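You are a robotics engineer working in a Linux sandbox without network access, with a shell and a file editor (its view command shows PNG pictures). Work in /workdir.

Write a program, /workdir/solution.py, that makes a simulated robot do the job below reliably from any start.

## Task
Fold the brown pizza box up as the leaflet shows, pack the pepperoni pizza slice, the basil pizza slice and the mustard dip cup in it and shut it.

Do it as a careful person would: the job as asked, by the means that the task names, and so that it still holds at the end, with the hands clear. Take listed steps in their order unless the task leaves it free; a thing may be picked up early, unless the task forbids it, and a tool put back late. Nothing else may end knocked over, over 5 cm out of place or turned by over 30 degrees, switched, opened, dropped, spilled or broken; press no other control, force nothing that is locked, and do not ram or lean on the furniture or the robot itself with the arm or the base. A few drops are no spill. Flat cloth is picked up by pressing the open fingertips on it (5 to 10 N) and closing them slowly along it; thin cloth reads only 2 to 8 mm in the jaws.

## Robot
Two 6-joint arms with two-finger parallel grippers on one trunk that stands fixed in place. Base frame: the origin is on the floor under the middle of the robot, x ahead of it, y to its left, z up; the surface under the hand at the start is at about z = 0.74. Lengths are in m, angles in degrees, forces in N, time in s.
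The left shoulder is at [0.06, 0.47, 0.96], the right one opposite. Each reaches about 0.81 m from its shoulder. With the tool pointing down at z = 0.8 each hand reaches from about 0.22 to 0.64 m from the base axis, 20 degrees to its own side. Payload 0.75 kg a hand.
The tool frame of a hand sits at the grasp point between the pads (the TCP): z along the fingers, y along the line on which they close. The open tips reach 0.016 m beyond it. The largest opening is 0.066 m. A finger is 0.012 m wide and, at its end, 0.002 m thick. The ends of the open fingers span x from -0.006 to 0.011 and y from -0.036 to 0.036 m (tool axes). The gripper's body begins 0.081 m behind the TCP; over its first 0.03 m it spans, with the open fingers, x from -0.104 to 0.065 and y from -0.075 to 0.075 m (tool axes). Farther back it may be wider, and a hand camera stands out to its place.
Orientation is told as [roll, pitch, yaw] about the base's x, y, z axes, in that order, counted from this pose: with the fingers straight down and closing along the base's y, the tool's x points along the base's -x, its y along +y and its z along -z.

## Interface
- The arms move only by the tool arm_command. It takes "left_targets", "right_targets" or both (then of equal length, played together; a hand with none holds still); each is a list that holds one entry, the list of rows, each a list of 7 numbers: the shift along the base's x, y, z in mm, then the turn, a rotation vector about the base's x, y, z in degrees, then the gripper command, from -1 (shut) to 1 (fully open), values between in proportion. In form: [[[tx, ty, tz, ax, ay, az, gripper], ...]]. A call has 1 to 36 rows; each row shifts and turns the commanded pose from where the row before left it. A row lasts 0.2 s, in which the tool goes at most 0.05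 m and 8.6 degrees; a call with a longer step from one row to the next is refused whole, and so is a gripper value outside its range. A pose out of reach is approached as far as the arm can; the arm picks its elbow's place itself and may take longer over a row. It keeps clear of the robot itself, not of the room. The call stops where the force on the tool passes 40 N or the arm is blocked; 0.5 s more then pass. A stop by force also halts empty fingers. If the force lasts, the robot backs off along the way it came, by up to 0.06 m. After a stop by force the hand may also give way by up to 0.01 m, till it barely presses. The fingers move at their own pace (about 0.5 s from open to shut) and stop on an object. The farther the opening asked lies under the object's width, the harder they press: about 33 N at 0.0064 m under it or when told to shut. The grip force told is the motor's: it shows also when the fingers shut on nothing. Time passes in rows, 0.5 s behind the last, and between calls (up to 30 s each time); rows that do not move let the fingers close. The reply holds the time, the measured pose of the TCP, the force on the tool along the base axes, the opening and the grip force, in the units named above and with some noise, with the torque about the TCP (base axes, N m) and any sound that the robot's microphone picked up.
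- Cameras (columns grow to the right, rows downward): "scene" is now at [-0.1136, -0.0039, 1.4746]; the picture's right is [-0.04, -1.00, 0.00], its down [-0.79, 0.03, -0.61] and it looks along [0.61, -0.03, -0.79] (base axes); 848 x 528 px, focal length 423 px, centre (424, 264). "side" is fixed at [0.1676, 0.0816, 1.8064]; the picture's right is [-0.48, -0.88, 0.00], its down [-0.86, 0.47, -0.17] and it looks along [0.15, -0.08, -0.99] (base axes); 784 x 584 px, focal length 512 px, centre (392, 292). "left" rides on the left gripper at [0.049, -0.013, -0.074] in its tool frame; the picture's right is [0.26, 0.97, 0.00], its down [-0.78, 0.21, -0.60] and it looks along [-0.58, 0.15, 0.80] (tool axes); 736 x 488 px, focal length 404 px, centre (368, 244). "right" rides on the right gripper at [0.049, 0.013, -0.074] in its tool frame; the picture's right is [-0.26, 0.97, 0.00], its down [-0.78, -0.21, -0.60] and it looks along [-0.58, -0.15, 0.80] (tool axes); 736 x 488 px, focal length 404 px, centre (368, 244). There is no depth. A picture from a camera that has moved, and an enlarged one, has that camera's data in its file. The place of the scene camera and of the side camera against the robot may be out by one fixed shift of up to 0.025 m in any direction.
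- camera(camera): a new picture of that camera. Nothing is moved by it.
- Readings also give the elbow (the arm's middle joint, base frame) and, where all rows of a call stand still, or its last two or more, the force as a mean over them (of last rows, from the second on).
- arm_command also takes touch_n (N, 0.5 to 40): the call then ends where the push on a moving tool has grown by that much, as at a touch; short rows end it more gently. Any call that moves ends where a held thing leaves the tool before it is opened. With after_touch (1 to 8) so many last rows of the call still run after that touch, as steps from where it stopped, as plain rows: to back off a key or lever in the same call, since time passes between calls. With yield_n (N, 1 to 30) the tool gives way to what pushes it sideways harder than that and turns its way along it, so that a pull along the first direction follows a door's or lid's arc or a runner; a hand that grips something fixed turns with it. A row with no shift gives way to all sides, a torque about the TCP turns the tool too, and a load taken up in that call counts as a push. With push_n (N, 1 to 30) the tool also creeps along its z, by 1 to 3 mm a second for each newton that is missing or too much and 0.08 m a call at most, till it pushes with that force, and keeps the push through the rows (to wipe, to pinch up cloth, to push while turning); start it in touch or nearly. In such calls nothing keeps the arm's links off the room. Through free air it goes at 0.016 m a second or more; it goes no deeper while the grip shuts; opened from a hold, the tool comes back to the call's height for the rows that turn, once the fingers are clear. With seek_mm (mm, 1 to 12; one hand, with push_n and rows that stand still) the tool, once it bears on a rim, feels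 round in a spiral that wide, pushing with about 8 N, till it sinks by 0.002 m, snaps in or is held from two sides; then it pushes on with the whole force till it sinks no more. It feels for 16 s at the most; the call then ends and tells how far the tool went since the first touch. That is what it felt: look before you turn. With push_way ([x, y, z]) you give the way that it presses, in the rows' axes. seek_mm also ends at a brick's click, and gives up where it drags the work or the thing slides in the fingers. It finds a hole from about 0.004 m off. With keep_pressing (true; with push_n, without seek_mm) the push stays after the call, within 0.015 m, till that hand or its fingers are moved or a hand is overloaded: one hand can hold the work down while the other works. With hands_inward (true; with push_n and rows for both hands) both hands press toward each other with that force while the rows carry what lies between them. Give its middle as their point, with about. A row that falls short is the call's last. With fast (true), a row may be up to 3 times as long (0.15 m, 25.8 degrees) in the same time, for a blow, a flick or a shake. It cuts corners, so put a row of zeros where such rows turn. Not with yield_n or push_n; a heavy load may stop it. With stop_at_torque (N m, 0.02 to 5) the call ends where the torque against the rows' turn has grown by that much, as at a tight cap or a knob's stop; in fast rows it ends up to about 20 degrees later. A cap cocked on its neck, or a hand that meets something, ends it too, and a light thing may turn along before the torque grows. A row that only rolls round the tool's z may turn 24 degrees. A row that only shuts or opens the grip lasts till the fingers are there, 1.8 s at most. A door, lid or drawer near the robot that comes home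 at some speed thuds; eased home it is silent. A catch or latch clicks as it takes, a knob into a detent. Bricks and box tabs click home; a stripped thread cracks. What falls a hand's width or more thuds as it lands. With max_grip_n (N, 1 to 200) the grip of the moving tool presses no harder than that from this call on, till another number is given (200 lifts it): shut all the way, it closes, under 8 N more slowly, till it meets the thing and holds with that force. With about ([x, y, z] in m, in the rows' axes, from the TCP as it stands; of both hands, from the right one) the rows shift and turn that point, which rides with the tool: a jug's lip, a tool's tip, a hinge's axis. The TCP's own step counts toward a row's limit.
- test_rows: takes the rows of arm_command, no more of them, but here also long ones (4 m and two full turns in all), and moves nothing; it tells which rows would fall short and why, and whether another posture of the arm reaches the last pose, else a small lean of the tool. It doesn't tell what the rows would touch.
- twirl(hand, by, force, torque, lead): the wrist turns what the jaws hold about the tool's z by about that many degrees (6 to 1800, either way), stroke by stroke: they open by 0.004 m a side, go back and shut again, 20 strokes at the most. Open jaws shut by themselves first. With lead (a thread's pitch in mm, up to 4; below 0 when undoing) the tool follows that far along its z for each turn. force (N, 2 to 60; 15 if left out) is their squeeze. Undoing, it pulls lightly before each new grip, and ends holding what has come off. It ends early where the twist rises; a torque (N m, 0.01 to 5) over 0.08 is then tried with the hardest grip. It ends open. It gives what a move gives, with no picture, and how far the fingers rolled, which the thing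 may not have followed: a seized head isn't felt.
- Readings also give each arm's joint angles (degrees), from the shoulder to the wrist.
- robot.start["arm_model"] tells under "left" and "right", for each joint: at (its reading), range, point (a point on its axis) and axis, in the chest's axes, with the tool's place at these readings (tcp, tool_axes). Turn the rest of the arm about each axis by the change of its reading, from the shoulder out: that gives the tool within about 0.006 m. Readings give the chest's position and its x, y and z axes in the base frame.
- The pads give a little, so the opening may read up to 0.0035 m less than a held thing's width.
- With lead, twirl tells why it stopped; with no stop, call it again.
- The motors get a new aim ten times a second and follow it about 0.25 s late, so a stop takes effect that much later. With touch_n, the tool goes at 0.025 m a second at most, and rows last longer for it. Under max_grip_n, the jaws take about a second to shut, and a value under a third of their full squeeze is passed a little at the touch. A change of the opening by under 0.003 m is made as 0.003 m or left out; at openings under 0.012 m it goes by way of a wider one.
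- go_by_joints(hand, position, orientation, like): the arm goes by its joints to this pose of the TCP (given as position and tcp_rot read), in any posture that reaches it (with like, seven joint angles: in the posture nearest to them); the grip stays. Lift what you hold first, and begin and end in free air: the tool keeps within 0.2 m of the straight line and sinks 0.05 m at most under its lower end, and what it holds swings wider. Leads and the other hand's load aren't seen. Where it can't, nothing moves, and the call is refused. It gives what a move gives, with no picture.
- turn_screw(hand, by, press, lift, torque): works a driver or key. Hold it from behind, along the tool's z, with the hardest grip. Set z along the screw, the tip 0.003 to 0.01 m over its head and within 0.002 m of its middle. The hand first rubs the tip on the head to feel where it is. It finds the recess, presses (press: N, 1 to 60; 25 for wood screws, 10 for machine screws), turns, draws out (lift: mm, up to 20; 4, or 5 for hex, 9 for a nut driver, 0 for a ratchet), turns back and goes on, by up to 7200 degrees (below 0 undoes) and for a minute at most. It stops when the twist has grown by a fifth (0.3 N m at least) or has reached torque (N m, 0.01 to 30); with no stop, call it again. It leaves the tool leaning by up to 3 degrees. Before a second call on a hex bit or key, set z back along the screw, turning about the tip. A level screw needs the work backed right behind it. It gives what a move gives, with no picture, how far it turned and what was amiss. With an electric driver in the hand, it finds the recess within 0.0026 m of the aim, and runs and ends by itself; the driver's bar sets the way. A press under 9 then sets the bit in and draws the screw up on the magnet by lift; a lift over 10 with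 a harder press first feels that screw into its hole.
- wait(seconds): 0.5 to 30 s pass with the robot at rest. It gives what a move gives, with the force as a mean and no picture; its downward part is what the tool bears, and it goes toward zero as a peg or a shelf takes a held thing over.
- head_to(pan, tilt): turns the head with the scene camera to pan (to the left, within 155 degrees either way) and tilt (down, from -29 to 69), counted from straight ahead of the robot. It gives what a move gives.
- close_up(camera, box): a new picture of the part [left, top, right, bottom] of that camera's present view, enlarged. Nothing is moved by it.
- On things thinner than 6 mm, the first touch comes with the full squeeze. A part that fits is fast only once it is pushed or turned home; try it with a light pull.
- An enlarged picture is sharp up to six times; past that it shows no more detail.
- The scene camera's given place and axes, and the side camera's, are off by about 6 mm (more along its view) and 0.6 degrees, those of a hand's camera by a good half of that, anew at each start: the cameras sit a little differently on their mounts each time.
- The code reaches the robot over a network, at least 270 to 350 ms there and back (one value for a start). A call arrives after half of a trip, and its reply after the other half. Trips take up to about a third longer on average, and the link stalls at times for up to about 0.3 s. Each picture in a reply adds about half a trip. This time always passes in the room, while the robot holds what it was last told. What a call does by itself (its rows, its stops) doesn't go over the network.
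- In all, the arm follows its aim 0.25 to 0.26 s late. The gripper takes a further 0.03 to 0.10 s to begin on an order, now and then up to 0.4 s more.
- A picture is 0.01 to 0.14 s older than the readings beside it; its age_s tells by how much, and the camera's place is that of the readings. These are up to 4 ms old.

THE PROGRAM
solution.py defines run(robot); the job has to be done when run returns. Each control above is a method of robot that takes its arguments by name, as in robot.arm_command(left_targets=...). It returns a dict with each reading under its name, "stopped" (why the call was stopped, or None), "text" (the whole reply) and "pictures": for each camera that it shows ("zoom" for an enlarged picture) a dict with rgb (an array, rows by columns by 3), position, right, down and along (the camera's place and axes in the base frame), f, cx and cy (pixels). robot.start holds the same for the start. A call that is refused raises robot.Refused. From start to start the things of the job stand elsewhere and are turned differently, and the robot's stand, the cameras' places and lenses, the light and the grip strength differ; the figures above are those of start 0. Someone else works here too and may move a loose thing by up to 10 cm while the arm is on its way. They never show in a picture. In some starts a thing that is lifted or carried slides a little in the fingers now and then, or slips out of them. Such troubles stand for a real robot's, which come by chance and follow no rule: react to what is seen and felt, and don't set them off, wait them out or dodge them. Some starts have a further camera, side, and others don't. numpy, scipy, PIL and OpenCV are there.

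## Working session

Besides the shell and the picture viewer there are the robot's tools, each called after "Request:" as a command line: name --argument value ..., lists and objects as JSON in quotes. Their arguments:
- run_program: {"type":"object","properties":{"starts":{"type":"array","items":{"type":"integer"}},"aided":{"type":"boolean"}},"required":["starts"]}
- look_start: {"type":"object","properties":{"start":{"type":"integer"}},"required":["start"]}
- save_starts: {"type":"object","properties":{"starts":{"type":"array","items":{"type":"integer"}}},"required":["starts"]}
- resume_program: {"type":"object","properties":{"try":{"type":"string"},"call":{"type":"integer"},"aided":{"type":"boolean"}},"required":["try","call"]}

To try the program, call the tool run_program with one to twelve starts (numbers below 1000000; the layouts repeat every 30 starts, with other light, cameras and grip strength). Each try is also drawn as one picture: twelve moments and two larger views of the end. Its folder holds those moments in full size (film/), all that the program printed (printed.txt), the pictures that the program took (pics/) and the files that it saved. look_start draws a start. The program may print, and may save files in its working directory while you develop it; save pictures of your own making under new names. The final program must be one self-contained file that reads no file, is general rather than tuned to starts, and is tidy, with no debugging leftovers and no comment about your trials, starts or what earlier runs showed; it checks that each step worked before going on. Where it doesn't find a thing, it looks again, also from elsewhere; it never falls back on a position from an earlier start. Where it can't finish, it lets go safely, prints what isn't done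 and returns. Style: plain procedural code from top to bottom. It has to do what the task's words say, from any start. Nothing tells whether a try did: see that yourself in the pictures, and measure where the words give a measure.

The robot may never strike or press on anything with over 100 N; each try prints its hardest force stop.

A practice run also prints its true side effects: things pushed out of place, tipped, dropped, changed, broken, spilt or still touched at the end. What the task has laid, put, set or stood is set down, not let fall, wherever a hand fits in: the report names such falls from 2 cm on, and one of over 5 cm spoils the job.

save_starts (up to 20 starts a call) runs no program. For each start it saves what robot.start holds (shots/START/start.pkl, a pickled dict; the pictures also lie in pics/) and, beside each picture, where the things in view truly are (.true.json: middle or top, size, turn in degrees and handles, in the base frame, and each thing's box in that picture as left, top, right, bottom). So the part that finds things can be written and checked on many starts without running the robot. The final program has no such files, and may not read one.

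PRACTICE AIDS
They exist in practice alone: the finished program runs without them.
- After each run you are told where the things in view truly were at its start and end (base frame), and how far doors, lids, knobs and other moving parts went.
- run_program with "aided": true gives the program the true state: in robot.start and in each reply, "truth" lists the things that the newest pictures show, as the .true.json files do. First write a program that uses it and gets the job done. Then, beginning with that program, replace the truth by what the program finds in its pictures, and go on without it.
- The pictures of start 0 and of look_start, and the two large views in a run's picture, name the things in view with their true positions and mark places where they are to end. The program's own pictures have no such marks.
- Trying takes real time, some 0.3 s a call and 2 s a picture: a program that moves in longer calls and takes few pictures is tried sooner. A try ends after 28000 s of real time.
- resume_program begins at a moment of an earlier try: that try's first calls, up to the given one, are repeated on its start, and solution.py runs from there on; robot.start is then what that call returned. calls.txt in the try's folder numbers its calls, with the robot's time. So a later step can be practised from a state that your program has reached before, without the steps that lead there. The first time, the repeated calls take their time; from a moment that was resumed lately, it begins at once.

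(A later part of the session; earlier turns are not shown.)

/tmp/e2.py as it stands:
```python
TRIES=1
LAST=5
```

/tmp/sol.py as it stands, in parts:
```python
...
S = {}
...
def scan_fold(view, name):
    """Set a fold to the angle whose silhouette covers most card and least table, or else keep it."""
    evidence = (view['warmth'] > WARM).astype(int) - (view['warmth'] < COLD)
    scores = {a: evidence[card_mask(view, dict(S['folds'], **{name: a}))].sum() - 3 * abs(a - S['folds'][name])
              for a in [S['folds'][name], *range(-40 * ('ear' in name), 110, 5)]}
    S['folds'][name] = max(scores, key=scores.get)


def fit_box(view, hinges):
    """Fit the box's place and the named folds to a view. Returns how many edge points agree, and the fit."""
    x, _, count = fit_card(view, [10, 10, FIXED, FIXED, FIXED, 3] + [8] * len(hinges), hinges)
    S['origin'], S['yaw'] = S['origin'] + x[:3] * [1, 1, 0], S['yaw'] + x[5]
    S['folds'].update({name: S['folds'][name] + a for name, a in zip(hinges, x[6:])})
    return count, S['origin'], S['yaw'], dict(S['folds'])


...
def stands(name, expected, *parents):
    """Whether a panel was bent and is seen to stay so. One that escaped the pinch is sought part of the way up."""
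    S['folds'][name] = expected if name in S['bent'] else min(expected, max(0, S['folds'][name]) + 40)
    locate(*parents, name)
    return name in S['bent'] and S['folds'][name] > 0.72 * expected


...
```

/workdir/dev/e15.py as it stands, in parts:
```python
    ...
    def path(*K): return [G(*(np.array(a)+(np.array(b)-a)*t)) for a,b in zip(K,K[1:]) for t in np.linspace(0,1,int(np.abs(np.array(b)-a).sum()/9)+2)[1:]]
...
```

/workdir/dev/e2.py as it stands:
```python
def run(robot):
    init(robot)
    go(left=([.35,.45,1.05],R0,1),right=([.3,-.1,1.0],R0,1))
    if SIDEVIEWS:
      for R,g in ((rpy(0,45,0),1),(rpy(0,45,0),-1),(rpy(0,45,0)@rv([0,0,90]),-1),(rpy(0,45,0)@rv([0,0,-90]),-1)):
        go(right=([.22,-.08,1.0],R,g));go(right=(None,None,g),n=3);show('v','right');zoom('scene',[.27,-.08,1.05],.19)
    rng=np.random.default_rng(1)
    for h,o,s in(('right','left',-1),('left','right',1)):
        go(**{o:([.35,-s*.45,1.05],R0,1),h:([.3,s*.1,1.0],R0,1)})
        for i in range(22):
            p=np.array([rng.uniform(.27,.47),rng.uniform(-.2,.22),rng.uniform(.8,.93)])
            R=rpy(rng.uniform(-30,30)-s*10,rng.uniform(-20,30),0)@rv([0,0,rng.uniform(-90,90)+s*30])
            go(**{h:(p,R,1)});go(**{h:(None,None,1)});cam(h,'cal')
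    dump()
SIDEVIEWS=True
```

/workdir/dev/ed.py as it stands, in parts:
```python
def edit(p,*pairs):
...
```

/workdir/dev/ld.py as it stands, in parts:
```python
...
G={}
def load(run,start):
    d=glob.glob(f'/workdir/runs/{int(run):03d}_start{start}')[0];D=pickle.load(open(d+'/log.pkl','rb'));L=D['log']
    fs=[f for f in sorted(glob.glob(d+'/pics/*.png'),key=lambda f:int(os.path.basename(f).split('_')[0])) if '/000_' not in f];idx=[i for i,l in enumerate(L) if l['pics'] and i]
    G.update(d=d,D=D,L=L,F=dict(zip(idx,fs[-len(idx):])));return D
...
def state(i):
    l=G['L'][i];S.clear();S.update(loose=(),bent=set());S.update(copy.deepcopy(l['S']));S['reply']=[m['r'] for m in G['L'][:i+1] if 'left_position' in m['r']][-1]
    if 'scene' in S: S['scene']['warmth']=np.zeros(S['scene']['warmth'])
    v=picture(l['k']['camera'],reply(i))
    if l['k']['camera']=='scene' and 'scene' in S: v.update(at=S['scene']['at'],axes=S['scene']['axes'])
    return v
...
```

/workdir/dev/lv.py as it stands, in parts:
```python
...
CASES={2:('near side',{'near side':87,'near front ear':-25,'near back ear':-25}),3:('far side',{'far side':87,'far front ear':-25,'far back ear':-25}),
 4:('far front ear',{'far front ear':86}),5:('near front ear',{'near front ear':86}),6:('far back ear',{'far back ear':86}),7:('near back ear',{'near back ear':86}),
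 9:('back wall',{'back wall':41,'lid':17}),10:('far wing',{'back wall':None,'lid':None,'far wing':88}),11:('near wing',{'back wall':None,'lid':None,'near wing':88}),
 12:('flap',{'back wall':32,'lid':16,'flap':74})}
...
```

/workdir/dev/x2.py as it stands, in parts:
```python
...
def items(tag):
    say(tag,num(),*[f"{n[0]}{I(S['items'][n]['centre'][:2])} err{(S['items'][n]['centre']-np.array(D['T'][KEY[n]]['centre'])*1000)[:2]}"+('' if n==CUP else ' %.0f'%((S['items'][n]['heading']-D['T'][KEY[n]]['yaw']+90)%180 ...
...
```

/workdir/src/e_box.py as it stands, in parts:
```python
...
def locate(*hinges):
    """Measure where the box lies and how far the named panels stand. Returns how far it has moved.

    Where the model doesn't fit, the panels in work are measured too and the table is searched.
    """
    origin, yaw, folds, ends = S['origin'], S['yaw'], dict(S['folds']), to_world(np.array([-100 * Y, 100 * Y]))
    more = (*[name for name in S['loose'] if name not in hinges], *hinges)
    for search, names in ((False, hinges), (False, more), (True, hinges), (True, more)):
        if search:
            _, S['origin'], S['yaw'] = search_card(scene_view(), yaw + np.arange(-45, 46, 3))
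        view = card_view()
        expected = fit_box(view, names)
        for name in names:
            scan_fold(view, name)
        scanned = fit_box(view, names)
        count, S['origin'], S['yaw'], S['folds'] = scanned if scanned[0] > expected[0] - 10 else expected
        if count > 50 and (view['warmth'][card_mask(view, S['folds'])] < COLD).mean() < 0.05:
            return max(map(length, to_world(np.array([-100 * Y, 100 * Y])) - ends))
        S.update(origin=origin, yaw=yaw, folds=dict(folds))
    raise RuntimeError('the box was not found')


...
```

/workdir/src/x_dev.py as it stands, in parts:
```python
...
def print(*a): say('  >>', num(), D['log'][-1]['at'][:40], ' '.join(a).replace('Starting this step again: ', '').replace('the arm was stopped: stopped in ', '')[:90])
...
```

View /tmp/m.png

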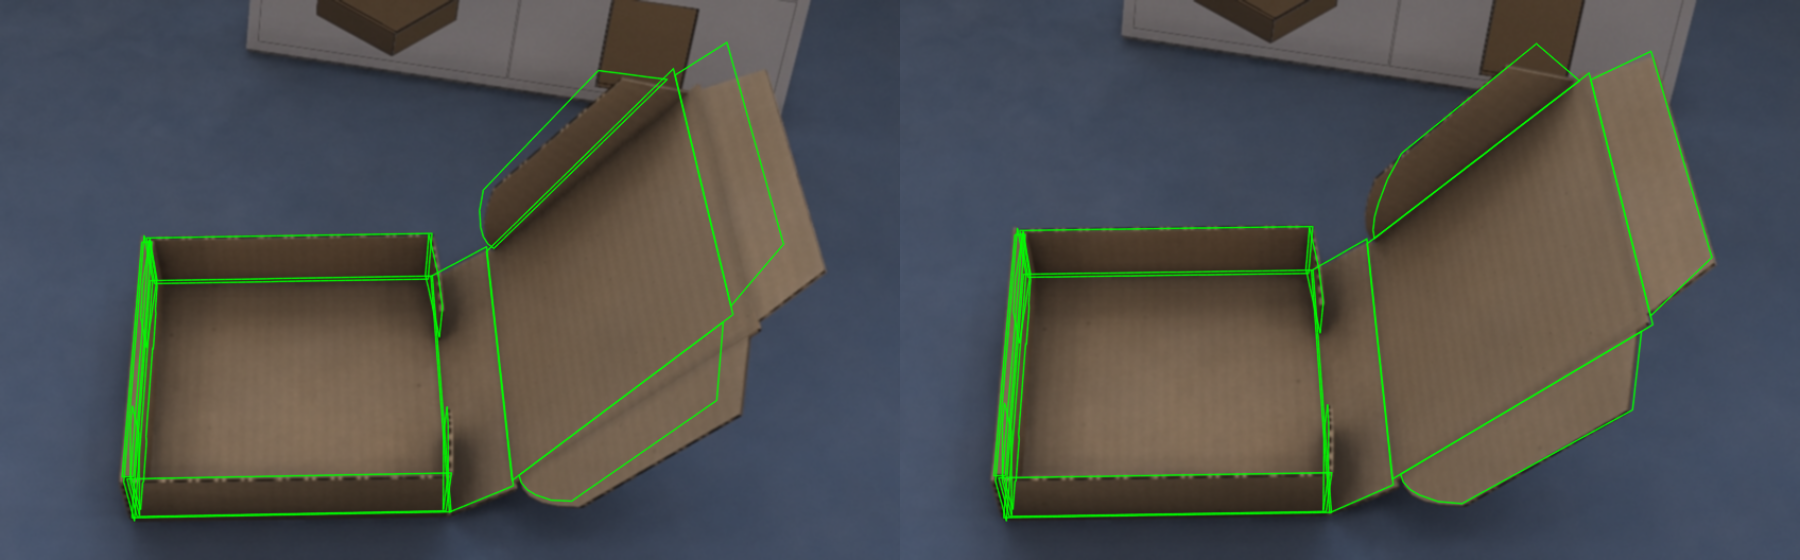

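```bash
cd /workdir && cat > dev/lv2.py <<'E'
import sys;sys.path.insert(0,'dev')
from ld import *
from lv import CASES
from multiprocessing import Pool
import re
def job(rs):
    D=load(*rs);L=G['L'];out=[]
    for step,(name,pri) in CASES.items():
        if step not in D['ck']: continue
        a=D['ck'][step][0];b=D['ck'][step+1][0] if step+1 in D['ck'] else len(L)-1
        ids=[i for i in range(a+1,b+1) if L[i]['pics'] and 'locate' in L[i]['at']]
        pre=[i for i in ids if 'bring' in L[i]['at']][:1];post=[i for i in ids if re.match(r'scene_view:\d+<card_view:\d+<locate:\d+<(fold_|stands)',L[i]['at'])]
        pre=[i for i in ids if 'bring' in L[i]['at'] and (not post or i<post[0])][-1:]
        for kind,i in [('pre',i) for i in pre]+[('post',i) for i in (post[-1:] if step==9 else post)]:
            v=state(i);S['folds'].update({k:x for k,x in pri.items() if x is not None})
            try:
                e=sol.fit_box(v,tuple(pri))
                for n in pri: sol.scan_fold(v,n)
                s=sol.fit_box(v,tuple(pri))
            except Exception as x: continue
            out.append((rs,name,kind,i,e[0],round(e[3][name]),s[0],round(s[3][name])))
    return out
if __name__=='__main__':
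    R=[(int(d.split('/')[-1][:3]),int(d.split('start')[1])) for r in sys.argv[1:] for d in glob.glob(f'runs/{int(r):03d}_start*') if os.path.exists(d+'/log.pkl')]
    res=sum(Pool(6).map(job,R),[])
    for name in dict.fromkeys(r[1] for r in res):
        for kind in('pre','post'):
            rr=[r for r in res if r[1]==name and r[2]==kind];d=[r for r in rr if abs(r[5]-r[7])>20]
            print(name,kind,len(rr),'differ',len(d),sorted(r[6]-r[4] for r in d))
    print([r for r in res if r[2]=='post' and abs(r[5]-r[7])>20])
E
timeout 550 python dev/lv2.py 69 70 72 74 96
```

```text
near side pre 25 differ 25 [52, 52, 52, 53, 53, 53, 53, 53, 54, 54, 54, 54, 54, 54, 54, 54, 54, 54, 55, 55, 55, 55, 57, 57, 58]
near side post 25 differ 0 []
far side pre 25 differ 25 [10, 12, 12, 12, 12, 12, 13, 13, 13, 14, 14, 14, 14, 14, 15, 15, 15, 15, 15, 16, 16, 16, 16, 17, 18]
far side post 25 differ 0 []
far front ear pre 25 differ 25 [11, 12, 12, 12, 12, 12, 12, 12, 12, 12, 12, 13, 13, 13, 13, 13, 13, 13, 13, 13, 13, 13, 14, 14, 26]
far front ear post 25 differ 0 []
near front ear pre 25 differ 25 [1, 2, 3, 4, 5, 6, 6, 7, 8, 8, 9, 10, 10, 10, 10, 10, 11, 11, 11, 12, 12, 12, 12, 13, 14]
near front ear post 25 differ 0 []
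far back ear pre 25 differ 25 [14, 15, 17, 17, 18, 18, 19, 19, 19, 19, 20, 20, 20, 20, 20, 21, 21, 21, 21, 21, 21, 21, 21, 22, 22]
far back ear post 25 differ 0 []
near back ear pre 25 differ 25 [2, 4, 5, 6, 6, 8, 8, 9, 9, 10, 11, 11, 11, 12, 13, 13, 14, 14, 15, 15, 15, 15, 15, 15, 15]
near back ear post 25 differ 0 []
back wall pre 25 differ 0 []
back wall post 25 differ 0 []
far wing pre 25 differ 25 [9, 9, 10, 11, 13, 14, 14, 15, 19, 20, 20, 20, 21, 21, 21, 21, 21, 22, 22, 24, 24, 24, 25, 27, 28]
far wing post 27 differ 2 [-39, 0]
near wing pre 24 differ 24 [10, 11, 11, 11, 12, 12, 13, 13, 13, 14, 14, 14, 15, 15, 15, 15, 15, 15, 16, 16, 17, 18, 21, 23]
near wing post 24 differ 0 []
flap pre 24 differ 24 [16, 19, 21, 25, 26, 27, 33, 35, 35, 36, 36, 36, 37, 38, 38, 39, 39, 40, 42, 43, 45, 45, 46, 53]
flap post 24 differ 0 []
[((74, 64), 'far wing', 'post', 337, 208, 88, 169, 19), ((96, 244), 'far wing', 'post', 387, 170, 87, 170, 17)]
```

```bash
cd /workdir && python - <<'E'
import sys; sys.path.insert(0,'dev')
from ed import edit
edit('e_box.py',
('''    Where the model doesn't fit, the panels in work are measured too and the table is searched.
''','''    Where the model doesn't fit, the panels in work are measured too and the table is searched. A panel that the
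    fingers have bent is taken to stand otherwise than expected only where that fits clearly better.
'''),
('''    for search, names in ((False, hinges),''','''    lead = 5 if S['bent'] & set(hinges[-1:]) else -10
    for search, names in ((False, hinges),'''),
('expected[0] - 10 else','expected[0] + lead else'))
E
cat src/[a-w]_*.py > solution.py && cp solution.py keep/v7.py && python -c "import solution" && awk 'length>120' solution.py | wc -l; python - <<'E'
import sys;sys.path.insert(0,'/workdir/dev')
from ld import *
D=load(96,244);v=state(387);sol.card_view=lambda:v
print(sol.stands('far wing',88,'back wall','lid'),S['folds']['far wing'])
E
cat src/d_items.py src/g_pack.py
```

```text
0
True 87.41436654811079
# ---------------------------------------------------------------- the slices and the cup

SLICES = ('pepperoni slice', 'basil slice')
CUP = 'dip cup'
ITEMS = (*SLICES, CUP)
FOOD_GRIP = 2.5
CARRY_HEIGHT = 36
WALL_CLEARANCE = 67
HANDOVER = np.array([-55, -135, 3.0])


def from_above(view, image, height):
    """An image of the view, redrawn from above at a height with one pixel for each mm."""
    x, y = np.meshgrid(np.arange(150.0, 900), np.arange(-700.0, 700))
    pixels = project(view, np.dstack([x, y, np.full(x.shape, TABLE_Z + height)])).astype(np.float32)
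    return cv2.remap(image, pixels, None, cv2.INTER_LINEAR)


def patches(image, levels, size, fill):
    """The centres and headings of patches of a size that stand out at one of the levels, the best last."""
    found = []
    for level in levels:
        for contour in cv2.findContours((image > level).astype(np.uint8), cv2.RETR_LIST, cv2.CHAIN_APPROX_SIMPLE)[0]:
            centre, sides, a = cv2.minAreaRect(contour)
            misfit = np.abs(np.sort(sides) - size).max()
            if misfit < 4 and abs(cv2.contourArea(cv2.convexHull(contour)) / np.prod(sides) - fill) < 0.06:
                found.append((misfit, np.array([centre[0] + 150, centre[1] - 700, TABLE_Z]),
                              a + 90 * (sides[1] > sides[0])))
    return [patch[1:] for patch in sorted(found, key=lambda patch: -patch[0])]


def spot_items(view):
    """The items in a view, by a slice's cheese, sauce and topping and by the label inside the cup's white rim."""
    found = {}
    red, green, blue = cv2.split(view['rgb'])
    cheese = from_above(view, green * ((view['warmth'] > WARM) | (green > 235)), 20)
    redness = (red - green) / (red + green + 10)
    grid = np.array([[(x, y, 20) for x in range(-42, 43)] for y in range(-25, 26)])
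    for centre, heading in patches(cheese, np.geomspace(50, 245, 20), (44, 97), 0.96):
        pixels = project(view, centre + grid @ turn(Z, heading).T)
        colour, brightness = sample(redness, pixels), sample(green, pixels)
        colour -= np.median(colour[brightness >= np.percentile(brightness, 80)])
        sauce = np.median(colour[[0, 1, 2, -3, -2, -1]], 1).max()
        sausage, leaves = (colour[12:-12] > 0.12).mean(), (colour[12:-12] < -0.04).mean()
        if sauce > 0.1 and (sausage > 0.3 or leaves > 0.06):
            found[SLICES[int(sausage <= 0.3)]] = dict(centre=centre, heading=heading)
    ring = np.array([swung(X, Y, a) for a in range(0, 360, 30)])
    for centre, _ in patches(from_above(view, view['warmth'], 29), np.arange(0.1, 0.7, 0.05), (40, 40), 0.79):
        label, rim = (sample(blue, project(view, centre + 29 * Z + radius * ring)) for radius in (14, 23))
        if np.percentile(rim, 20) > 1.3 * np.median(label):
            found[CUP] = dict(centre=centre, heading=0.0)
    return found


def look_round(centre, half):
    """The items that the head sees in a square round a place on the table."""
    return spot_items(scene_view(centre + half * np.array([X + Y, X - Y, Y - X, -X - Y])))


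def survey():
    """Look the table over for the items."""
    for y in (420, -420, 0):
        S['items'].update(look_round(np.array([470, y, TABLE_Z]), 260))


def find_item(name):
    """Look for an item where it was last seen, then all over the table with the arms out of the way."""
    for attempt in range(4):
        if attempt == 2:
            park(*HANDS)
        if attempt > 0 or name not in S['items']:
            survey()
        found = look_round(S['items'][name]['centre'], 130) if name in S['items'] else {}
        S['items'].update(found)
        if name in found:
            return found[name]
    raise LookupError(f'the {name} was not found')


def strain(hand, waypoints):
    """How awkward the worst of these waypoints is for the arm; over 1 is out of its range."""
    worst = 0
    for waypoint in waypoints:
        q, miss = aim(hand, waypoint)[3:]
        worst = max(worst, miss, (80 - q[2]) / 55, abs(q[3]) / 110, (60 - q[4]) / 40, (q[4] - 70) / 50, abs(q[5]) / 165)
    return worst


def grip_pose(name, centre, heading, grip, lift=0, **more):
    """The waypoint for fingers that hold an item; grip is their pitch, their roll and their way round."""
    pitch, roll, way = grip
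    along = turn(Z, heading) @ leaning(pitch, roll)
    held_at, overlap = (26, 15) if name == CUP else (12, 6 - 0.25 * abs(roll))
    return base_pose(centre + (held_at + lift) * Z + overlap * along, along, way * turn(Z, heading) @ Y, **more)


def choose_grip(hand, name, goal, headings, pitches, rolls):
    """The easiest way to take an item and lay it at the goal: its heading at both ends and the grip."""
    item, options = S['items'][name], []
    for pitch, roll in sorted(((p, r) for p in pitches for r in rolls), key=lambda g: g[0] + 3 * abs(g[1])):
        for start in item['heading'] + np.arange(0, 360, 45 if name == CUP else 180):
            for end in [start + (heading - start + 180) % 360 - 180 for heading in headings] or [start]:
                for grip in ((pitch, roll, 1), (pitch, roll, -1)):
                    way = [grip_pose(name, item['centre'] + t * (goal - item['centre']), start + t * (end - start),
                                     grip, CARRY_HEIGHT * t) for t in (0, 1, 0.33, 0.67)]
                    if strain(hand, way[:2]) < 1:
                        options.append((max(0.75, strain(hand, way)) + abs(end - start) / 900, start, end, grip))
        if options and min(options)[0] < 0.9:
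            break
    if not options or min(options)[0] > 1.2:
        raise RuntimeError(f'the {name} is out of reach')
    return min(options)[1:]


def holds_item(hand):
    """Whether the jaws stand open by an item's width; empty ones close slowly, so a narrow gap is read again."""
    if read_gap(hand) < 44:
        pause(2)
    return 25 < read_gap(hand) < 58


def pick_up(hand, name, goal, *choices):
    """Come over an item, look at it from close by and lift it. Returns its heading at the goal and the grip."""
    centre = S['items'][name]['centre']
    start, end, grip = choose_grip(hand, name, goal, *choices)
    over, near = (grip_pose(name, centre, start, grip, lift, gap=OPEN) for lift in (75, 32))
    move({hand: [over, shifted(near, near['axes'][:, 0] * [28, 28, 0], pace=20), dict(rows=2)]}, free=True)
    item = spot_items(hand_view(hand)).get(name)
    if not item:
        move({hand: over}, free=True)
        item = find_item(name)
    twist = 0 if name == CUP else (item['heading'] - start + 90) % 180 - 90
    if length(item['centre'] - centre) > 30 or abs(twist) > 15:
        raise RuntimeError(f'the {name} has moved')
    over, near, down, up = (grip_pose(name, item['centre'], start + twist, grip, lift)
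                            for lift in (50, 28, 0, CARRY_HEIGHT))
    move({hand: [over, near]}, free=True, pace=15)
    move({hand: [near, down, dict(rows=2), dict(gap=0), dict(rows=4)]}, pace=10, max_grip_n=FOOD_GRIP)
    S['load'] = hand, name, item['centre'], start + twist, grip
    carry(hand, name, [dict(up, pace=15)])
    return end, grip


def carry(hand, name, waypoints):
    """Move a hand, and check that the item is still in it."""
    move({hand: waypoints}, free=True)
    if not holds_item(hand):
        raise RuntimeError(f'the {name} is not in the fingers')


def set_down(hand, name, goal, heading, grip, gap=OPEN):
    """Lower the held item, open the jaws and draw the fingers out."""
    near, down = (grip_pose(name, goal, heading, grip, lift) for lift in (8, 0))
    carry(hand, name, [dict(near, pace=15)])
    move({hand: [near, dict(down, pace=5), dict(rows=1), dict(gap=gap, rows=3)]})
    S['load'] = None
    move({hand: dict(shift=-80 * down['axes'][:, 2], pace=20)}, free=True)


def put_back():
    """Lay an item that is still in the fingers down where it was taken."""
    load, S['load'] = S['load'], None
    if load and holds_item(load[0]):
        hand = load[0]
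        move({hand: [dict(shift=(WALL_CLEARANCE + 6 - tip(hand)[2]) * Z, gap=0),
                     grip_pose(*load[1:], WALL_CLEARANCE)]}, free=True)
        set_down(*load)


def shift_item(hand, name, goal):
    """Move an item to a place on the table or on the flat card."""
    heading, grip = pick_up(hand, name, goal, [], (0, 15, 30, 45), (0, 8, -8, 15, -15))
    start = S['items'][name]['centre']
    corner = np.array([goal[0], start[1], TABLE_Z] if goal[0] < start[0] else [start[0], goal[1], TABLE_Z])
    carry(hand, name, [grip_pose(name, place, heading, grip, CARRY_HEIGHT) for place in (corner, goal)])
    set_down(hand, name, goal, heading, grip)
    park(hand)
    S['items'][name]['centre'] = goal * [1, 1, 0] + TABLE_Z * Z


def item_outline(name, centre):
    """Points round an item's base, were it to lie at this centre."""
    half = 26 if name == CUP else 52.5
    corners = np.array([(x, y, 0) for x in np.linspace(-half, half, 5) for y in (-26, 26)])
    return centre + corners @ turn(Z, S['items'][name]['heading']).T


def distance_between(points, area):
    """How far the nearest of the points lies outside an area's convex hull."""
    hull = cv2.convexHull(np.float32(area)[:, :2].copy())
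    return min(-cv2.pointPolygonTest(hull, (float(x), float(y)), True) for x, y, _ in points)


def free_place(name, side, area):
    """A place for an item on one side of the table, with room round it and outside an area."""
    def merit(place):
        outline = item_outline(name, place)
        room = min(distance_between(outline, area), outline[:, 0].min() - S['table edge'],
                   outline[:, 1].min() - S['table ends'][0], S['table ends'][1] - outline[:, 1].max(),
                   *[distance_between(outline, item_outline(other, item['centre'])) - 10
                     for other, item in S['items'].items() if other != name])
        return min(room, 45) - length(place - S['items'][name]['centre']) / 50

    return max((np.array([x, side * y, TABLE_Z]) for x in range(340, 561, 20) for y in range(380, 561, 20)), key=merit)


def clear_away(name, area):
    """Have the nearer hand lay an item clear of an area, unless it lies so and within easy reach."""
    for _ in range(8):
        centre = find_item(name)['centre']
        hand = HANDS[int(centre[1] < 0)]
        easy = length(centre[:2] - [60, 470 * SIGN[hand]]) < 545 and abs(centre[1]) > 250
        if easy and distance_between(item_outline(name, centre), area) > 20:
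            return
        try_to(shift_item, hand, name, free_place(name, SIGN[hand], area))
    raise LookupError(f'the {name} could not be laid aside')


def fetch(name, area):
    """Bring an item to the front hand's side; from the other side it is handed on by way of the flat back wall."""
    for _ in range(8):
        y = find_item(name)['centre'][1] * S['mirror']
        if y > 250:
            return clear_away(name, area)
        if y < -120:
            try_to(shift_item, S['lid hand'], name, to_world(HANDOVER))
        else:
            try_to(shift_item, S['front hand'], name, free_place(name, S['mirror'], area))
    raise LookupError(f'the {name} could not be fetched')


# ---------------------------------------------------------------- packing and shutting

PLACES = {SLICES[0]: np.array([34, 24, 3.0]), SLICES[1]: np.array([-34, 24, 3.0]), CUP: np.array([0, -58, 3.0])}


def unpacked():
    """The items that are not seen to lie on the floor of the box, about at their places."""
    locate()
    found = look_round(S['origin'], 150)
    S['items'].update(found)
    return [name for name in ITEMS
            if name not in found or np.abs(to_box(found[name]['centre']) - PLACES[name]).max() > 15]


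def pack(name):
    """Carry an item low to the front wall, lift it over and set it down in its place."""
    hand = S['front hand']
    bring(*HOME)
    inside = np.abs(to_box(find_item(name)['centre'])).max() < 100
    if not inside:
        fetch(name, work_area())
    heading, grip = pick_up(hand, name, to_world(PLACES[name]), [S['yaw'] + 90, S['yaw'] - 90], (0, 15), (0,))
    gate = PLACES[name] * [1, 0, 0] + 175 * Y
    if not inside:
        carry(hand, name, [grip_pose(name, to_world(gate), heading, grip, CARRY_HEIGHT)])
    confirm_place()
    over = grip_pose(name, to_world(PLACES[name]), heading, grip, CARRY_HEIGHT if inside else WALL_CLEARANCE - 3)
    carry(hand, name, [over] if inside else [grip_pose(name, to_world(gate), heading, grip, WALL_CLEARANCE), over])
    set_down(hand, name, to_world(PLACES[name]), heading, grip, 59)
    let_go()


def pack_items():
    """Pack the items in their order, till all are seen in their places."""
    for _ in range(8):
        missing = unpacked()
        if not missing:
            return True
        try_to(pack, missing[0])


def shut():
    """Bring the lid over with one hand, and tuck its flap in and press it home with the other."""
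    front, rear = S['front hand'], S['lid hand']
    bring(*HOME)
    anchor = pose([0, 103, 30], leaning(0, 42), Y, finger=-1, gap=4)
    move({front: [shifted(anchor, 25 * Y + 90 * Z), shifted(anchor, 15 * Y)]}, free=True)
    confirm_place('back wall', 'lid')
    move({front: [shifted(anchor, 15 * Y), dict(anchor, pace=5)]}, free=True)
    wall, lid = lid_angles()

    def behind(wall, lid, distance, clear=0, force=0, **more):
        """The rear hand's fingertip on the outside of the lid, at a distance from its hinge."""
        normal, along = rising(wall + lid + 90), leaning(0, -np.interp(wall + lid, [110, 150], [50, 34]))
        return pose(on_lid(wall, lid, distance) - (clear + 2) * normal, along, Y,
                    finger=1, force=force * normal, **more)

    def on_top(lid, distance, lean=33, clear=0, force=(0, 0), **more):
        """One of the front hand's fingertips on the lid, with the other before the flap."""
        normal = rising(180 + lid)
        return pose(on_lid(90, lid, distance) - (clear + 2) * normal, swung(normal, -rising(90 + lid), lean), Y,
                    finger=-1, gap=44, force=np.array([0, *force]), **more)

    # The rear hand raises the back wall and brings the lid over, while the front hand keeps the box from sliding.
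    if wall + lid < 70:
        distance, stages = 175, [(wall + 12, lid + 4, 165), (wall + 26, lid + 7, 140), (72, 26, 100), (82, 28, 70)]
    else:
        distance, stages = np.interp(wall + lid, [70, 125], [140, 55]), []
    stages += [stage for stage in ((90, 33, 55, 0, 1), (90, 45, 50, 0, 2)) if 90 + stage[1] > wall + lid]
    start = behind(wall, lid, distance, 28, gap=OPEN)
    move({rear: [shifted(start, 60 * (Z - Y)), shifted(start, -20 * Y), start]}, free=True)
    move({rear: [behind(wall, lid, distance - 3, 8), *[behind(*stage) for stage in stages],
                 behind(90, 55, 48, 0, 2.5, rows=3), behind(90, 63, 48, 0, 3, rows=3),
                 behind(90, 63, 48, 0, 3, gap=52, rows=3)]}, pace=12)
    # The front hand tucks the flap in behind the front wall and presses the lid home.
    move({front: [shifted(anchor, 30 * Y), shifted(anchor, 45 * Y + 130 * Z), on_top(63, 166, clear=45)]}, free=True)
    move({front: [on_top(63, 166, clear=5), on_top(68, 166), on_top(75, 166, force=(0, -1))]}, pace=10)
    move({front: [on_top(*stage, force=force, rows=4) for *stage, force in (
        (75, 155, (-2, -1)), (75, 146, (-4, -1)), (78, 146, (-4, -1)), (81, 146, (-4, -1.5)),
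        (82, 153, 20, (-1, -2)), (84, 156, 5, (0, -2)), (89, 156, -5, (0, -2)), (91, 156, -8, (0, -4)))]})
    pause(12)
    move({rear: [dict(rows=2), dict(shift=10 * Z - 15 * Y, pace=5), dict(shift=80 * Z - 60 * Y)]}, free=True)
    move({front: [dict(rows=2), dict(shift=20 * Z, pace=4)]}, free=True)
    let_go()
    pause(5)
    S['folds'].update({'back wall': 90, 'lid': 90, 'flap': 90})
    locate('lid')
    scan_fold(card_view(), 'lid')
    return S['folds']['lid'] > 86
```

Request:
run_program --starts '[20,21,22,23,24]'

```text
start 20: the program ran to its end; ended at 1094 s after 430 calls; force stops 0; side effects: none; picture: runs/098_start20/film.png
truly, at the start (base frame, m): brown pizza box middle [0.481, 0.029, 0.741], turned -178.0 degrees; pepperoni pizza slice middle [0.386, 0.401, 0.75], turned -162.0 degrees; brown pizza box inside top [0.481, 0.028, 0.743], turned -178.0 degrees; basil pizza slice middle [0.585, 0.326, 0.75], turned 33.0 degrees; mustard dip cup middle [0.613, -0.38, 0.754], turned -25.0 degrees; brown pizza box right front ear middle [0.359, 0.15, 0.741], turned to -0.0 degrees (shut 90.0, open 0.0); brown pizza box inner wall middle [0.475, 0.207, 0.741], turned to 0.0 degrees (shut 90.0, open 0.0); brown pizza box wall top middle [0.476, 0.18, 0.741], turned to -0.0 degrees (shut 90.0, open 0.0); brown pizza box front wall middle [0.477, 0.152, 0.741], turned to -0.0 degrees (shut 90.0, open 0.0); brown pizza box right back ear middle [0.367, -0.097, 0.741], turned to 0.0 degrees (shut 90.0, open 0.0); brown pizza box right side middle [0.363, 0.025, 0.741], turned to 0.0 degrees (shut 90.0, open 0.0); brown pizza box right lid wing middle [0.381, -0.219, 0.741], turned to 0.0 degrees (shut 90.0, open 0.0);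 brown pizza box left front ear middle [0.595, 0.158, 0.741], turned to -0.0 degrees (shut 90.0, open 0.0); brown pizza box back wall middle [0.485, -0.094, 0.741], turned to -0.0 degrees (shut 90.0, open 0.0); brown pizza box lid middle [0.489, -0.212, 0.741], turned to 0.0 degrees (shut 90.0, open 0.0); brown pizza box left side middle [0.599, 0.033, 0.741], turned to 0.0 degrees (shut 90.0, open 0.0)
truly, at the end (base frame, m): brown pizza box middle [0.375, 0.017, 0.741], turned 180.0 degrees; pepperoni pizza slice middle [0.407, 0.04, 0.753], turned 89.0 degrees; brown pizza box inside top [0.375, 0.015, 0.743], turned 180.0 degrees; basil pizza slice middle [0.341, 0.039, 0.753], turned -89.0 degrees; mustard dip cup middle [0.374, -0.042, 0.757], turned -26.0 degrees; brown pizza box wall top middle [0.375, 0.113, 0.789], turned to 91.2 degrees (shut 90.0, open 0.0)
truly, parts that move: brown pizza box right front ear turns from 90 (shut) to 0 (open) degrees: -0 at the start, -48.8 to 162.7 on the way, 89.6 at the end; brown pizza box inner wall turns from 90 (shut) to 0 (open) degrees: 0 at the start, -1 to 97.5 on the way, 87.9 at the end; brown pizza box wall top turns from 90 (shut) to 0 (open) degrees: -0 at the start, -1.2 to 97.7 on the way, 91.2 at the end; brown pizza box front wall turns from 90 (shut) to 0 (open) degrees: -0 at the start, -0 to 89.6 on the way, 89.4 at the end; brown pizza box right back ear turns from 90 (shut) to 0 (open) degrees: 0 at the start, -48.7 to 163.3 on the way, 89.5 at the end; brown pizza box right side turns from 90 (shut) to 0 (open) degrees: 0 at the start, 0 to 151.7 on the way, 89.9 at the end; brown pizza box right lid wing turns from 90 (shut) to 0 (open) degrees: 0 at the start, 0 to 148.1 on the way, 88.1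 at the end; brown pizza box left front ear turns from 90 (shut) to 0 (open) degrees: -0 at the start, -71 to 163 on the way, 89.6 at the end
The box is folded, packed and shut.

start 21: the program ran to its end; ended at 1057 s after 422 calls; force stops 0; side effects: none; picture: runs/098_start21/film.png
truly, at the start (base frame, m): brown pizza box middle [0.443, 0.195, 0.741], turned -168.0 degrees; pepperoni pizza slice middle [0.359, 0.444, 0.75], turned 9.0 degrees; brown pizza box inside top [0.444, 0.194, 0.743], turned -168.0 degrees; basil pizza slice middle [0.548, 0.509, 0.75], turned -127.0 degrees; mustard dip cup middle [0.379, -0.257, 0.754], turned 10.0 degrees; brown pizza box right back ear middle [0.354, 0.05, 0.741], turned to 0.0 degrees (shut 90.0, open 0.0); brown pizza box right side middle [0.328, 0.17, 0.741], turned to 0.0 degrees (shut 90.0, open 0.0); brown pizza box inner wall middle [0.406, 0.369, 0.741], turned to 0.0 degrees (shut 90.0, open 0.0); brown pizza box wall top middle [0.412, 0.343, 0.741], turned to -0.0 degrees (shut 90.0, open 0.0); brown pizza box right lid wing middle [0.389, -0.067, 0.741], turned to 0.0 degrees (shut 90.0, open 0.0); brown pizza box front wall middle [0.417, 0.316, 0.741], turned to -0.0 degrees (shut 90.0, open 0.0); brown pizza box back wall middle [0.47, 0.075, 0.741], turned to -0.0 degrees (shut 90.0, open 0.0); brown pizza box right front ear middle [0.302, 0.292, 0.741], turned to -0.0 degrees (shut 90.0, open 0.0); brown pizza box left front ear middle [0.532, 0.342, 0.741], turned to -0.0 degrees (shut 90.0, open 0.0); brown pizza box lid middle [0.495, -0.041, 0.741], turned to 0.0 degrees (shut 90.0, open 0.0); brown pizza box left side middle [0.559, 0.22, 0.741], turned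 to 0.0 degrees (shut 90.0, open 0.0)
truly, at the end (base frame, m): brown pizza box middle [0.373, 0.013, 0.741], turned 179.0 degrees; pepperoni pizza slice middle [0.407, 0.038, 0.753], turned 89.0 degrees; brown pizza box inside top [0.373, 0.012, 0.743], turned 179.0 degrees; basil pizza slice middle [0.341, 0.039, 0.753], turned -91.0 degrees; mustard dip cup middle [0.369, -0.04, 0.757], turned 8.0 degrees; brown pizza box wall top middle [0.375, 0.109, 0.79], turned to 89.7 degrees (shut 90.0, open 0.0)
truly, parts that move: brown pizza box right back ear turns from 90 (shut) to 0 (open) degrees: 0 at the start, -49.5 to 162.5 on the way, 89.6 at the end; brown pizza box right side turns from 90 (shut) to 0 (open) degrees: 0 at the start, 0 to 151.9 on the way, 90 at the end; brown pizza box inner wall turns from 90 (shut) to 0 (open) degrees: 0 at the start, -1.4 to 100.7 on the way, 89.4 at the end; brown pizza box wall top turns from 90 (shut) to 0 (open) degrees: -0 at the start, -0 to 98.4 on the way, 89.7 at the end; brown pizza box right lid wing turns from 90 (shut) to 0 (open) degrees: 0 at the start, 0 to 145.6 on the way, 87.8 at the end; brown pizza box front wall turns from 90 (shut) to 0 (open) degrees: -0 at the start, -0 to 90.5 on the way, 89.4 at the end; brown pizza box back wall turns from 90 (shut) to 0 (open) degrees: -0 at the start, -0 to 90.5 on the way, 89.9 at the end; brown pizza box right front ear turns from 90 (shut) to 0 (open) degrees: -0 at the start, -49.6 to 163.4 on the way, 89.6 at the end
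The box is folded, packed and shut.

start 22: the program ran to its end; ended at 1048 s after 421 calls; force stops 0; side effects: none; picture: runs/098_start22/film.png
truly, at the start (base frame, m): brown pizza box middle [0.437, 0.048, 0.741], turned -175.0 degrees; pepperoni pizza slice middle [0.414, 0.311, 0.75], turned -10.0 degrees; brown pizza box inside top [0.437, 0.046, 0.743], turned -175.0 degrees; basil pizza slice middle [0.563, 0.355, 0.75], turned 150.0 degrees; mustard dip cup middle [0.401, -0.402, 0.754], turned -101.0 degrees; brown pizza box right back ear middle [0.331, -0.086, 0.741], turned to 0.0 degrees (shut 90.0, open 0.0); brown pizza box right side middle [0.319, 0.036, 0.741], turned to 0.0 degrees (shut 90.0, open 0.0); brown pizza box right lid wing middle [0.352, -0.206, 0.741], turned to 0.0 degrees (shut 90.0, open 0.0); brown pizza box back wall middle [0.448, -0.075, 0.741], turned to -0.0 degrees (shut 90.0, open 0.0); brown pizza box lid middle [0.459, -0.193, 0.741], turned to 0.0 degrees (shut 90.0, open 0.0); brown pizza box right front ear middle [0.307, 0.161, 0.741], turned to -0.0 degrees (shut 90.0, open 0.0); brown pizza box inner wall middle [0.42, 0.224, 0.741], turned to 0.0 degrees (shut 90.0, open 0.0); brown pizza box wall top middle [0.422, 0.198, 0.741], turned to -0.0 degrees (shut 90.0, open 0.0); brown pizza box front wall middle [0.425, 0.17, 0.741], turned to -0.0 degrees (shut 90.0, open 0.0); brown pizza box left front ear middle [0.542, 0.183, 0.741], turned to -0.0 degrees (shut 90.0, open 0.0); brown pizza box left back ear middle [0.566, -0.063, 0.741], turned to 0.0 degrees (shut 90.0, open 0.0)
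truly, at the end (base frame, m): brown pizza box middle [0.37, 0.016, 0.741], turned -179.0 degrees; pepperoni pizza slice middle [0.402, 0.04, 0.753], turned -89.0 degrees; basil pizza slice middle [0.336, 0.037, 0.753], turned 91.0 degrees; mustard dip cup middle [0.369, -0.043, 0.757], turned -98.0 degrees
truly, parts that move: brown pizza box right back ear turns from 90 (shut) to 0 (open) degrees: 0 at the start, -47.3 to 163.2 on the way, 89.6 at the end; brown pizza box right side turns from 90 (shut) to 0 (open) degrees: 0 at the start, 0 to 151.3 on the way, 90.1 at the end; brown pizza box right lid wing turns from 90 (shut) to 0 (open) degrees: 0 at the start, 0 to 146.1 on the way, 87.9 at the end; brown pizza box back wall turns from 90 (shut) to 0 (open) degrees: -0 at the start, -0 to 90.5 on the way, 89.6 at the end; brown pizza box lid turns from 90 (shut) to 0 (open) degrees: 0 at the start, 0 to 92.7 on the way, 92.7 at the end; brown pizza box right front ear turns from 90 (shut) to 0 (open) degrees: -0 at the start, -47.4 to 161.7 on the way, 89.6 at the end; brown pizza box inner wall turns from 90 (shut) to 0 (open) degrees: 0 at the start, -0.7 to 100.8 on the way, 88.9 at the end; brown pizza box wall top turns from 90 (shut) to 0 (open) degrees: -0 at the start, -0.8 to 97.9 on the way, 90.3 at the end
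The box is folded, packed and shut.

start 23: the program ran to its end; ended at 1148 s after 465 calls; force stops 1, the hardest at 40 N; side effects: none; picture: runs/098_start23/film.png
truly, at the start (base frame, m): brown pizza box middle [0.356, 0.0, 0.741], turned 166.0 degrees; pepperoni pizza slice middle [0.372, 0.335, 0.75], turned -151.0 degrees; brown pizza box inside top [0.356, -0.002, 0.743], turned 166.0 degrees; basil pizza slice middle [0.506, 0.327, 0.75], turned 89.0 degrees; mustard dip cup middle [0.556, -0.416, 0.754], turned 81.0 degrees; brown pizza box back wall middle [0.326, -0.12, 0.741], turned to -0.0 degrees (shut 90.0, open 0.0); brown pizza box left back ear middle [0.441, -0.148, 0.741], turned to 0.0 degrees (shut 90.0, open 0.0); brown pizza box lid middle [0.298, -0.234, 0.741], turned to 0.0 degrees (shut 90.0, open 0.0); brown pizza box right back ear middle [0.212, -0.091, 0.741], turned to 0.0 degrees (shut 90.0, open 0.0); brown pizza box left lid wing middle [0.403, -0.264, 0.741], turned to 0.0 degrees (shut 90.0, open 0.0); brown pizza box right lid wing middle [0.192, -0.212, 0.741], turned to 0.0 degrees (shut 90.0, open 0.0); brown pizza box left side middle [0.471, -0.029, 0.741], turned to 0.0 degrees (shut 90.0, open 0.0); brown pizza box right side middle [0.241, 0.028, 0.741], turned to 0.0 degrees (shut 90.0, open 0.0); brown pizza box right front ear middle [0.272, 0.149, 0.741], turned to -0.0 degrees (shut 90.0, open 0.0); brown pizza box front wall middle [0.386, 0.119, 0.741], turned to -0.0 degrees (shut 90.0, open 0.0); brown pizza box wall top middle [0.392, 0.146, 0.741], turned to -0.0 degrees (shut 90.0, open 0.0)
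truly, at the end (base frame, m): brown pizza box middle [0.369, 0.017, 0.741], turned -179.0 degrees; pepperoni pizza slice middle [0.402, 0.041, 0.753], turned 92.0 degrees; brown pizza box inside top [0.369, 0.015, 0.743], turned -179.0 degrees; basil pizza slice middle [0.332, 0.039, 0.753], turned 91.0 degrees; mustard dip cup middle [0.366, -0.041, 0.757], turned 82.0 degrees; brown pizza box wall top middle [0.366, 0.113, 0.79], turned to 90.4 degrees (shut 90.0, open 0.0)
truly, parts that move: brown pizza box back wall turns from 90 (shut) to 0 (open) degrees: -0 at the start, -0 to 90.5 on the way, 89.9 at the end; brown pizza box left back ear turns from 90 (shut) to 0 (open) degrees: 0 at the start, -70.9 to 160.8 on the way, 89.6 at the end; brown pizza box lid turns from 90 (shut) to 0 (open) degrees: 0 at the start, 0 to 92.3 on the way, 92.3 at the end; brown pizza box right back ear turns from 90 (shut) to 0 (open) degrees: 0 at the start, -50 to 161.1 on the way, 89.6 at the end; brown pizza box left lid wing turns from 90 (shut) to 0 (open) degrees: 0 at the start, 0 to 146.7 on the way, 87.8 at the end; brown pizza box right lid wing turns from 90 (shut) to 0 (open) degrees: 0 at the start, -0.1 to 145.6 on the way, 87.8 at the end; brown pizza box left side turns from 90 (shut) to 0 (open) degrees: 0 at the start, 0 to 158.4 on the way, 90 at the end; brown pizza box right side turns from 90 (shut) to 0 (open) degrees: 0 at the start, 0 to 152 on the way, 90 at the end
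The box is folded, packed and shut.

start 24: the program ran to its end; ended at 1599 s after 668 calls; force stops 1, the hardest at 40 N; side effects: none; picture: runs/098_start24/film.png
truly, at the start (base frame, m): brown pizza box middle [0.421, 0.042, 0.741], turned 147.0 degrees; pepperoni pizza slice middle [0.39, 0.439, 0.75], turned 94.0 degrees; brown pizza box inside top [0.42, 0.04, 0.743], turned 147.0 degrees; basil pizza slice middle [0.497, 0.391, 0.75], turned 1.0 degrees; mustard dip cup middle [0.387, -0.396, 0.754], turned 148.0 degrees; brown pizza box back wall middle [0.355, -0.062, 0.741], turned to -0.0 degrees (shut 90.0, open 0.0); brown pizza box lid middle [0.291, -0.161, 0.741], turned to 0.0 degrees (shut 90.0, open 0.0); brown pizza box left back ear middle [0.455, -0.125, 0.741], turned to 0.0 degrees (shut 90.0, open 0.0); brown pizza box right back ear middle [0.256, 0.002, 0.741], turned to 0.0 degrees (shut 90.0, open 0.0); brown pizza box left lid wing middle [0.381, -0.223, 0.741], turned to 0.0 degrees (shut 90.0, open 0.0); brown pizza box right lid wing middle [0.198, -0.106, 0.741], turned to 0.0 degrees (shut 90.0, open 0.0); brown pizza box right front ear middle [0.389, 0.211, 0.741], turned to -0.0 degrees (shut 90.0, open 0.0); brown pizza box left side middle [0.521, -0.022, 0.741], turned to 0.0 degrees (shut 90.0, open 0.0); brown pizza box lid flap middle [0.23, -0.257, 0.741], turned to 0.0 degrees (shut 90.0, open 0.0); brown pizza box right side middle [0.322, 0.105, 0.741], turned to 0.0 degrees (shut 90.0, open 0.0); brown pizza box front wall middle [0.488, 0.146, 0.741], turned to -0.0 degrees (shut 90.0, open 0.0)
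truly, at the end (base frame, m): brown pizza box middle [0.375, 0.019, 0.741], turned 180.0 degrees; pepperoni pizza slice middle [0.411, 0.046, 0.753], turned 90.0 degrees; brown pizza box inside top [0.375, 0.017, 0.743], turned 180.0 degrees; basil pizza slice middle [0.342, 0.041, 0.753], turned -90.0 degrees; mustard dip cup middle [0.378, -0.037, 0.757], turned 150.0 degrees; brown pizza box wall top middle [0.376, 0.115, 0.79], turned to 88.9 degrees (shut 90.0, open 0.0)
truly, parts that move: brown pizza box back wall turns from 90 (shut) to 0 (open) degrees: -0 at the start, -0 to 90.5 on the way, 90.2 at the end; brown pizza box lid turns from 90 (shut) to 0 (open) degrees: 0 at the start, 0 to 91.7 on the way, 91.7 at the end; brown pizza box left back ear turns from 90 (shut) to 0 (open) degrees: 0 at the start, -67.5 to 162.7 on the way, 89.7 at the end; brown pizza box right back ear turns from 90 (shut) to 0 (open) degrees: 0 at the start, -47.9 to 163.2 on the way, 89.7 at the end; brown pizza box left lid wing turns from 90 (shut) to 0 (open) degrees: 0 at the start, 0 to 147.2 on the way, 87.8 at the end; brown pizza box right lid wing turns from 90 (shut) to 0 (open) degrees: 0 at the start, 0 to 145.3 on the way, 87.9 at the end; brown pizza box right front ear turns from 90 (shut) to 0 (open) degrees: -0 at the start, -47.9 to 162.4 on the way, 89.6 at the end; brown pizza box left side turns from 90 (shut) to 0 (open) degrees: 0 at the start, 0 to 157.3 on the way, 90.1 at the end
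Starting this step again: the box could not be moved into place.
Starting this step again: the box could not be moved into place.
Starting this step again: the box could not be moved into place.
The box is folded, packed and shut.
```

View /workdir/runs/098_start24/film.png

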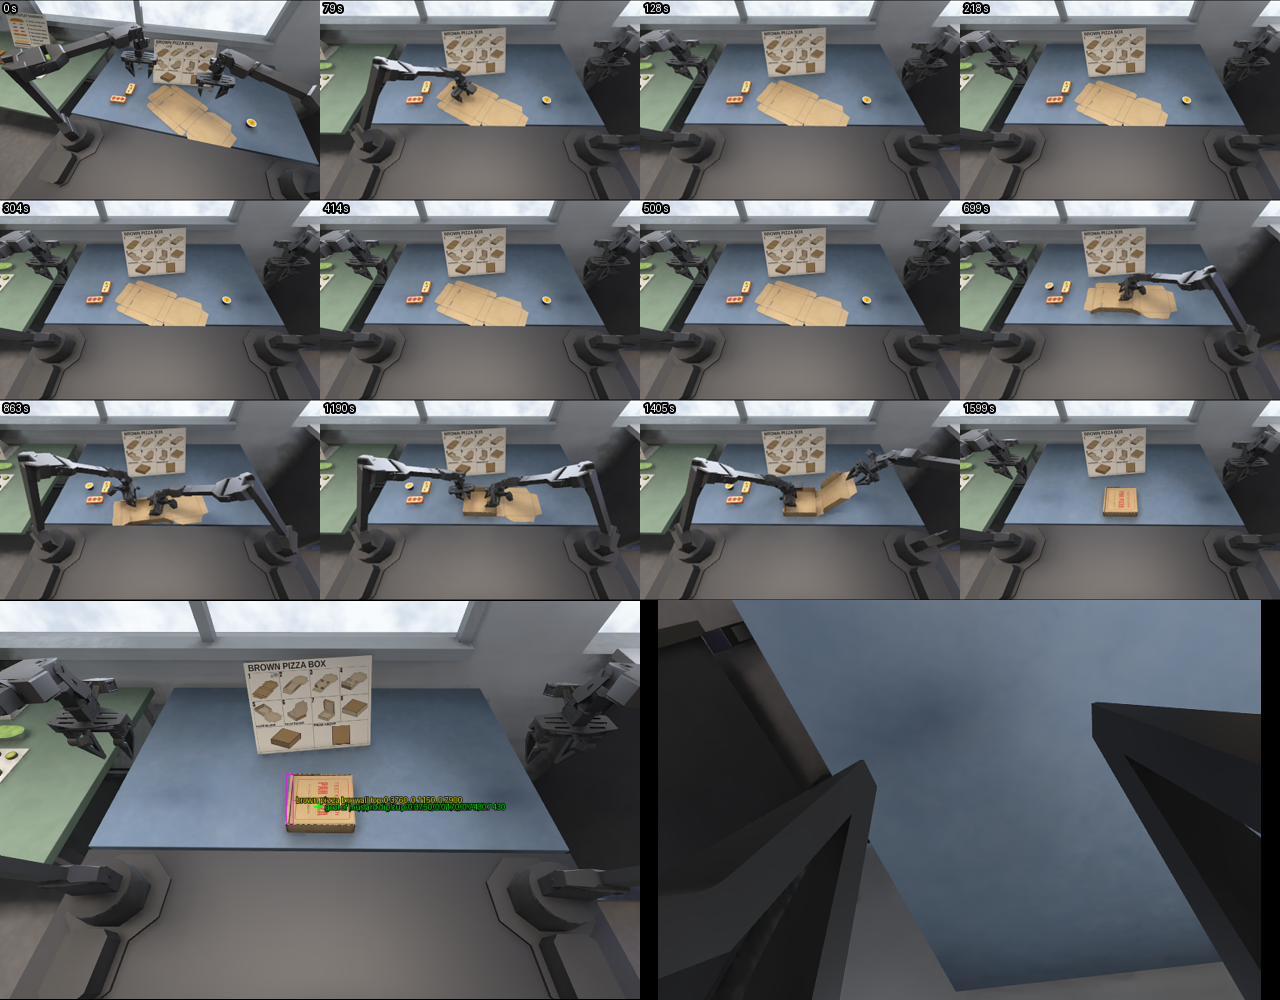

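```bash
cd /workdir && printf 'TRIES=5\nLAST=3\n' > /tmp/e2.py && ./mk /tmp/e2.py
```

```text
(no output)
```

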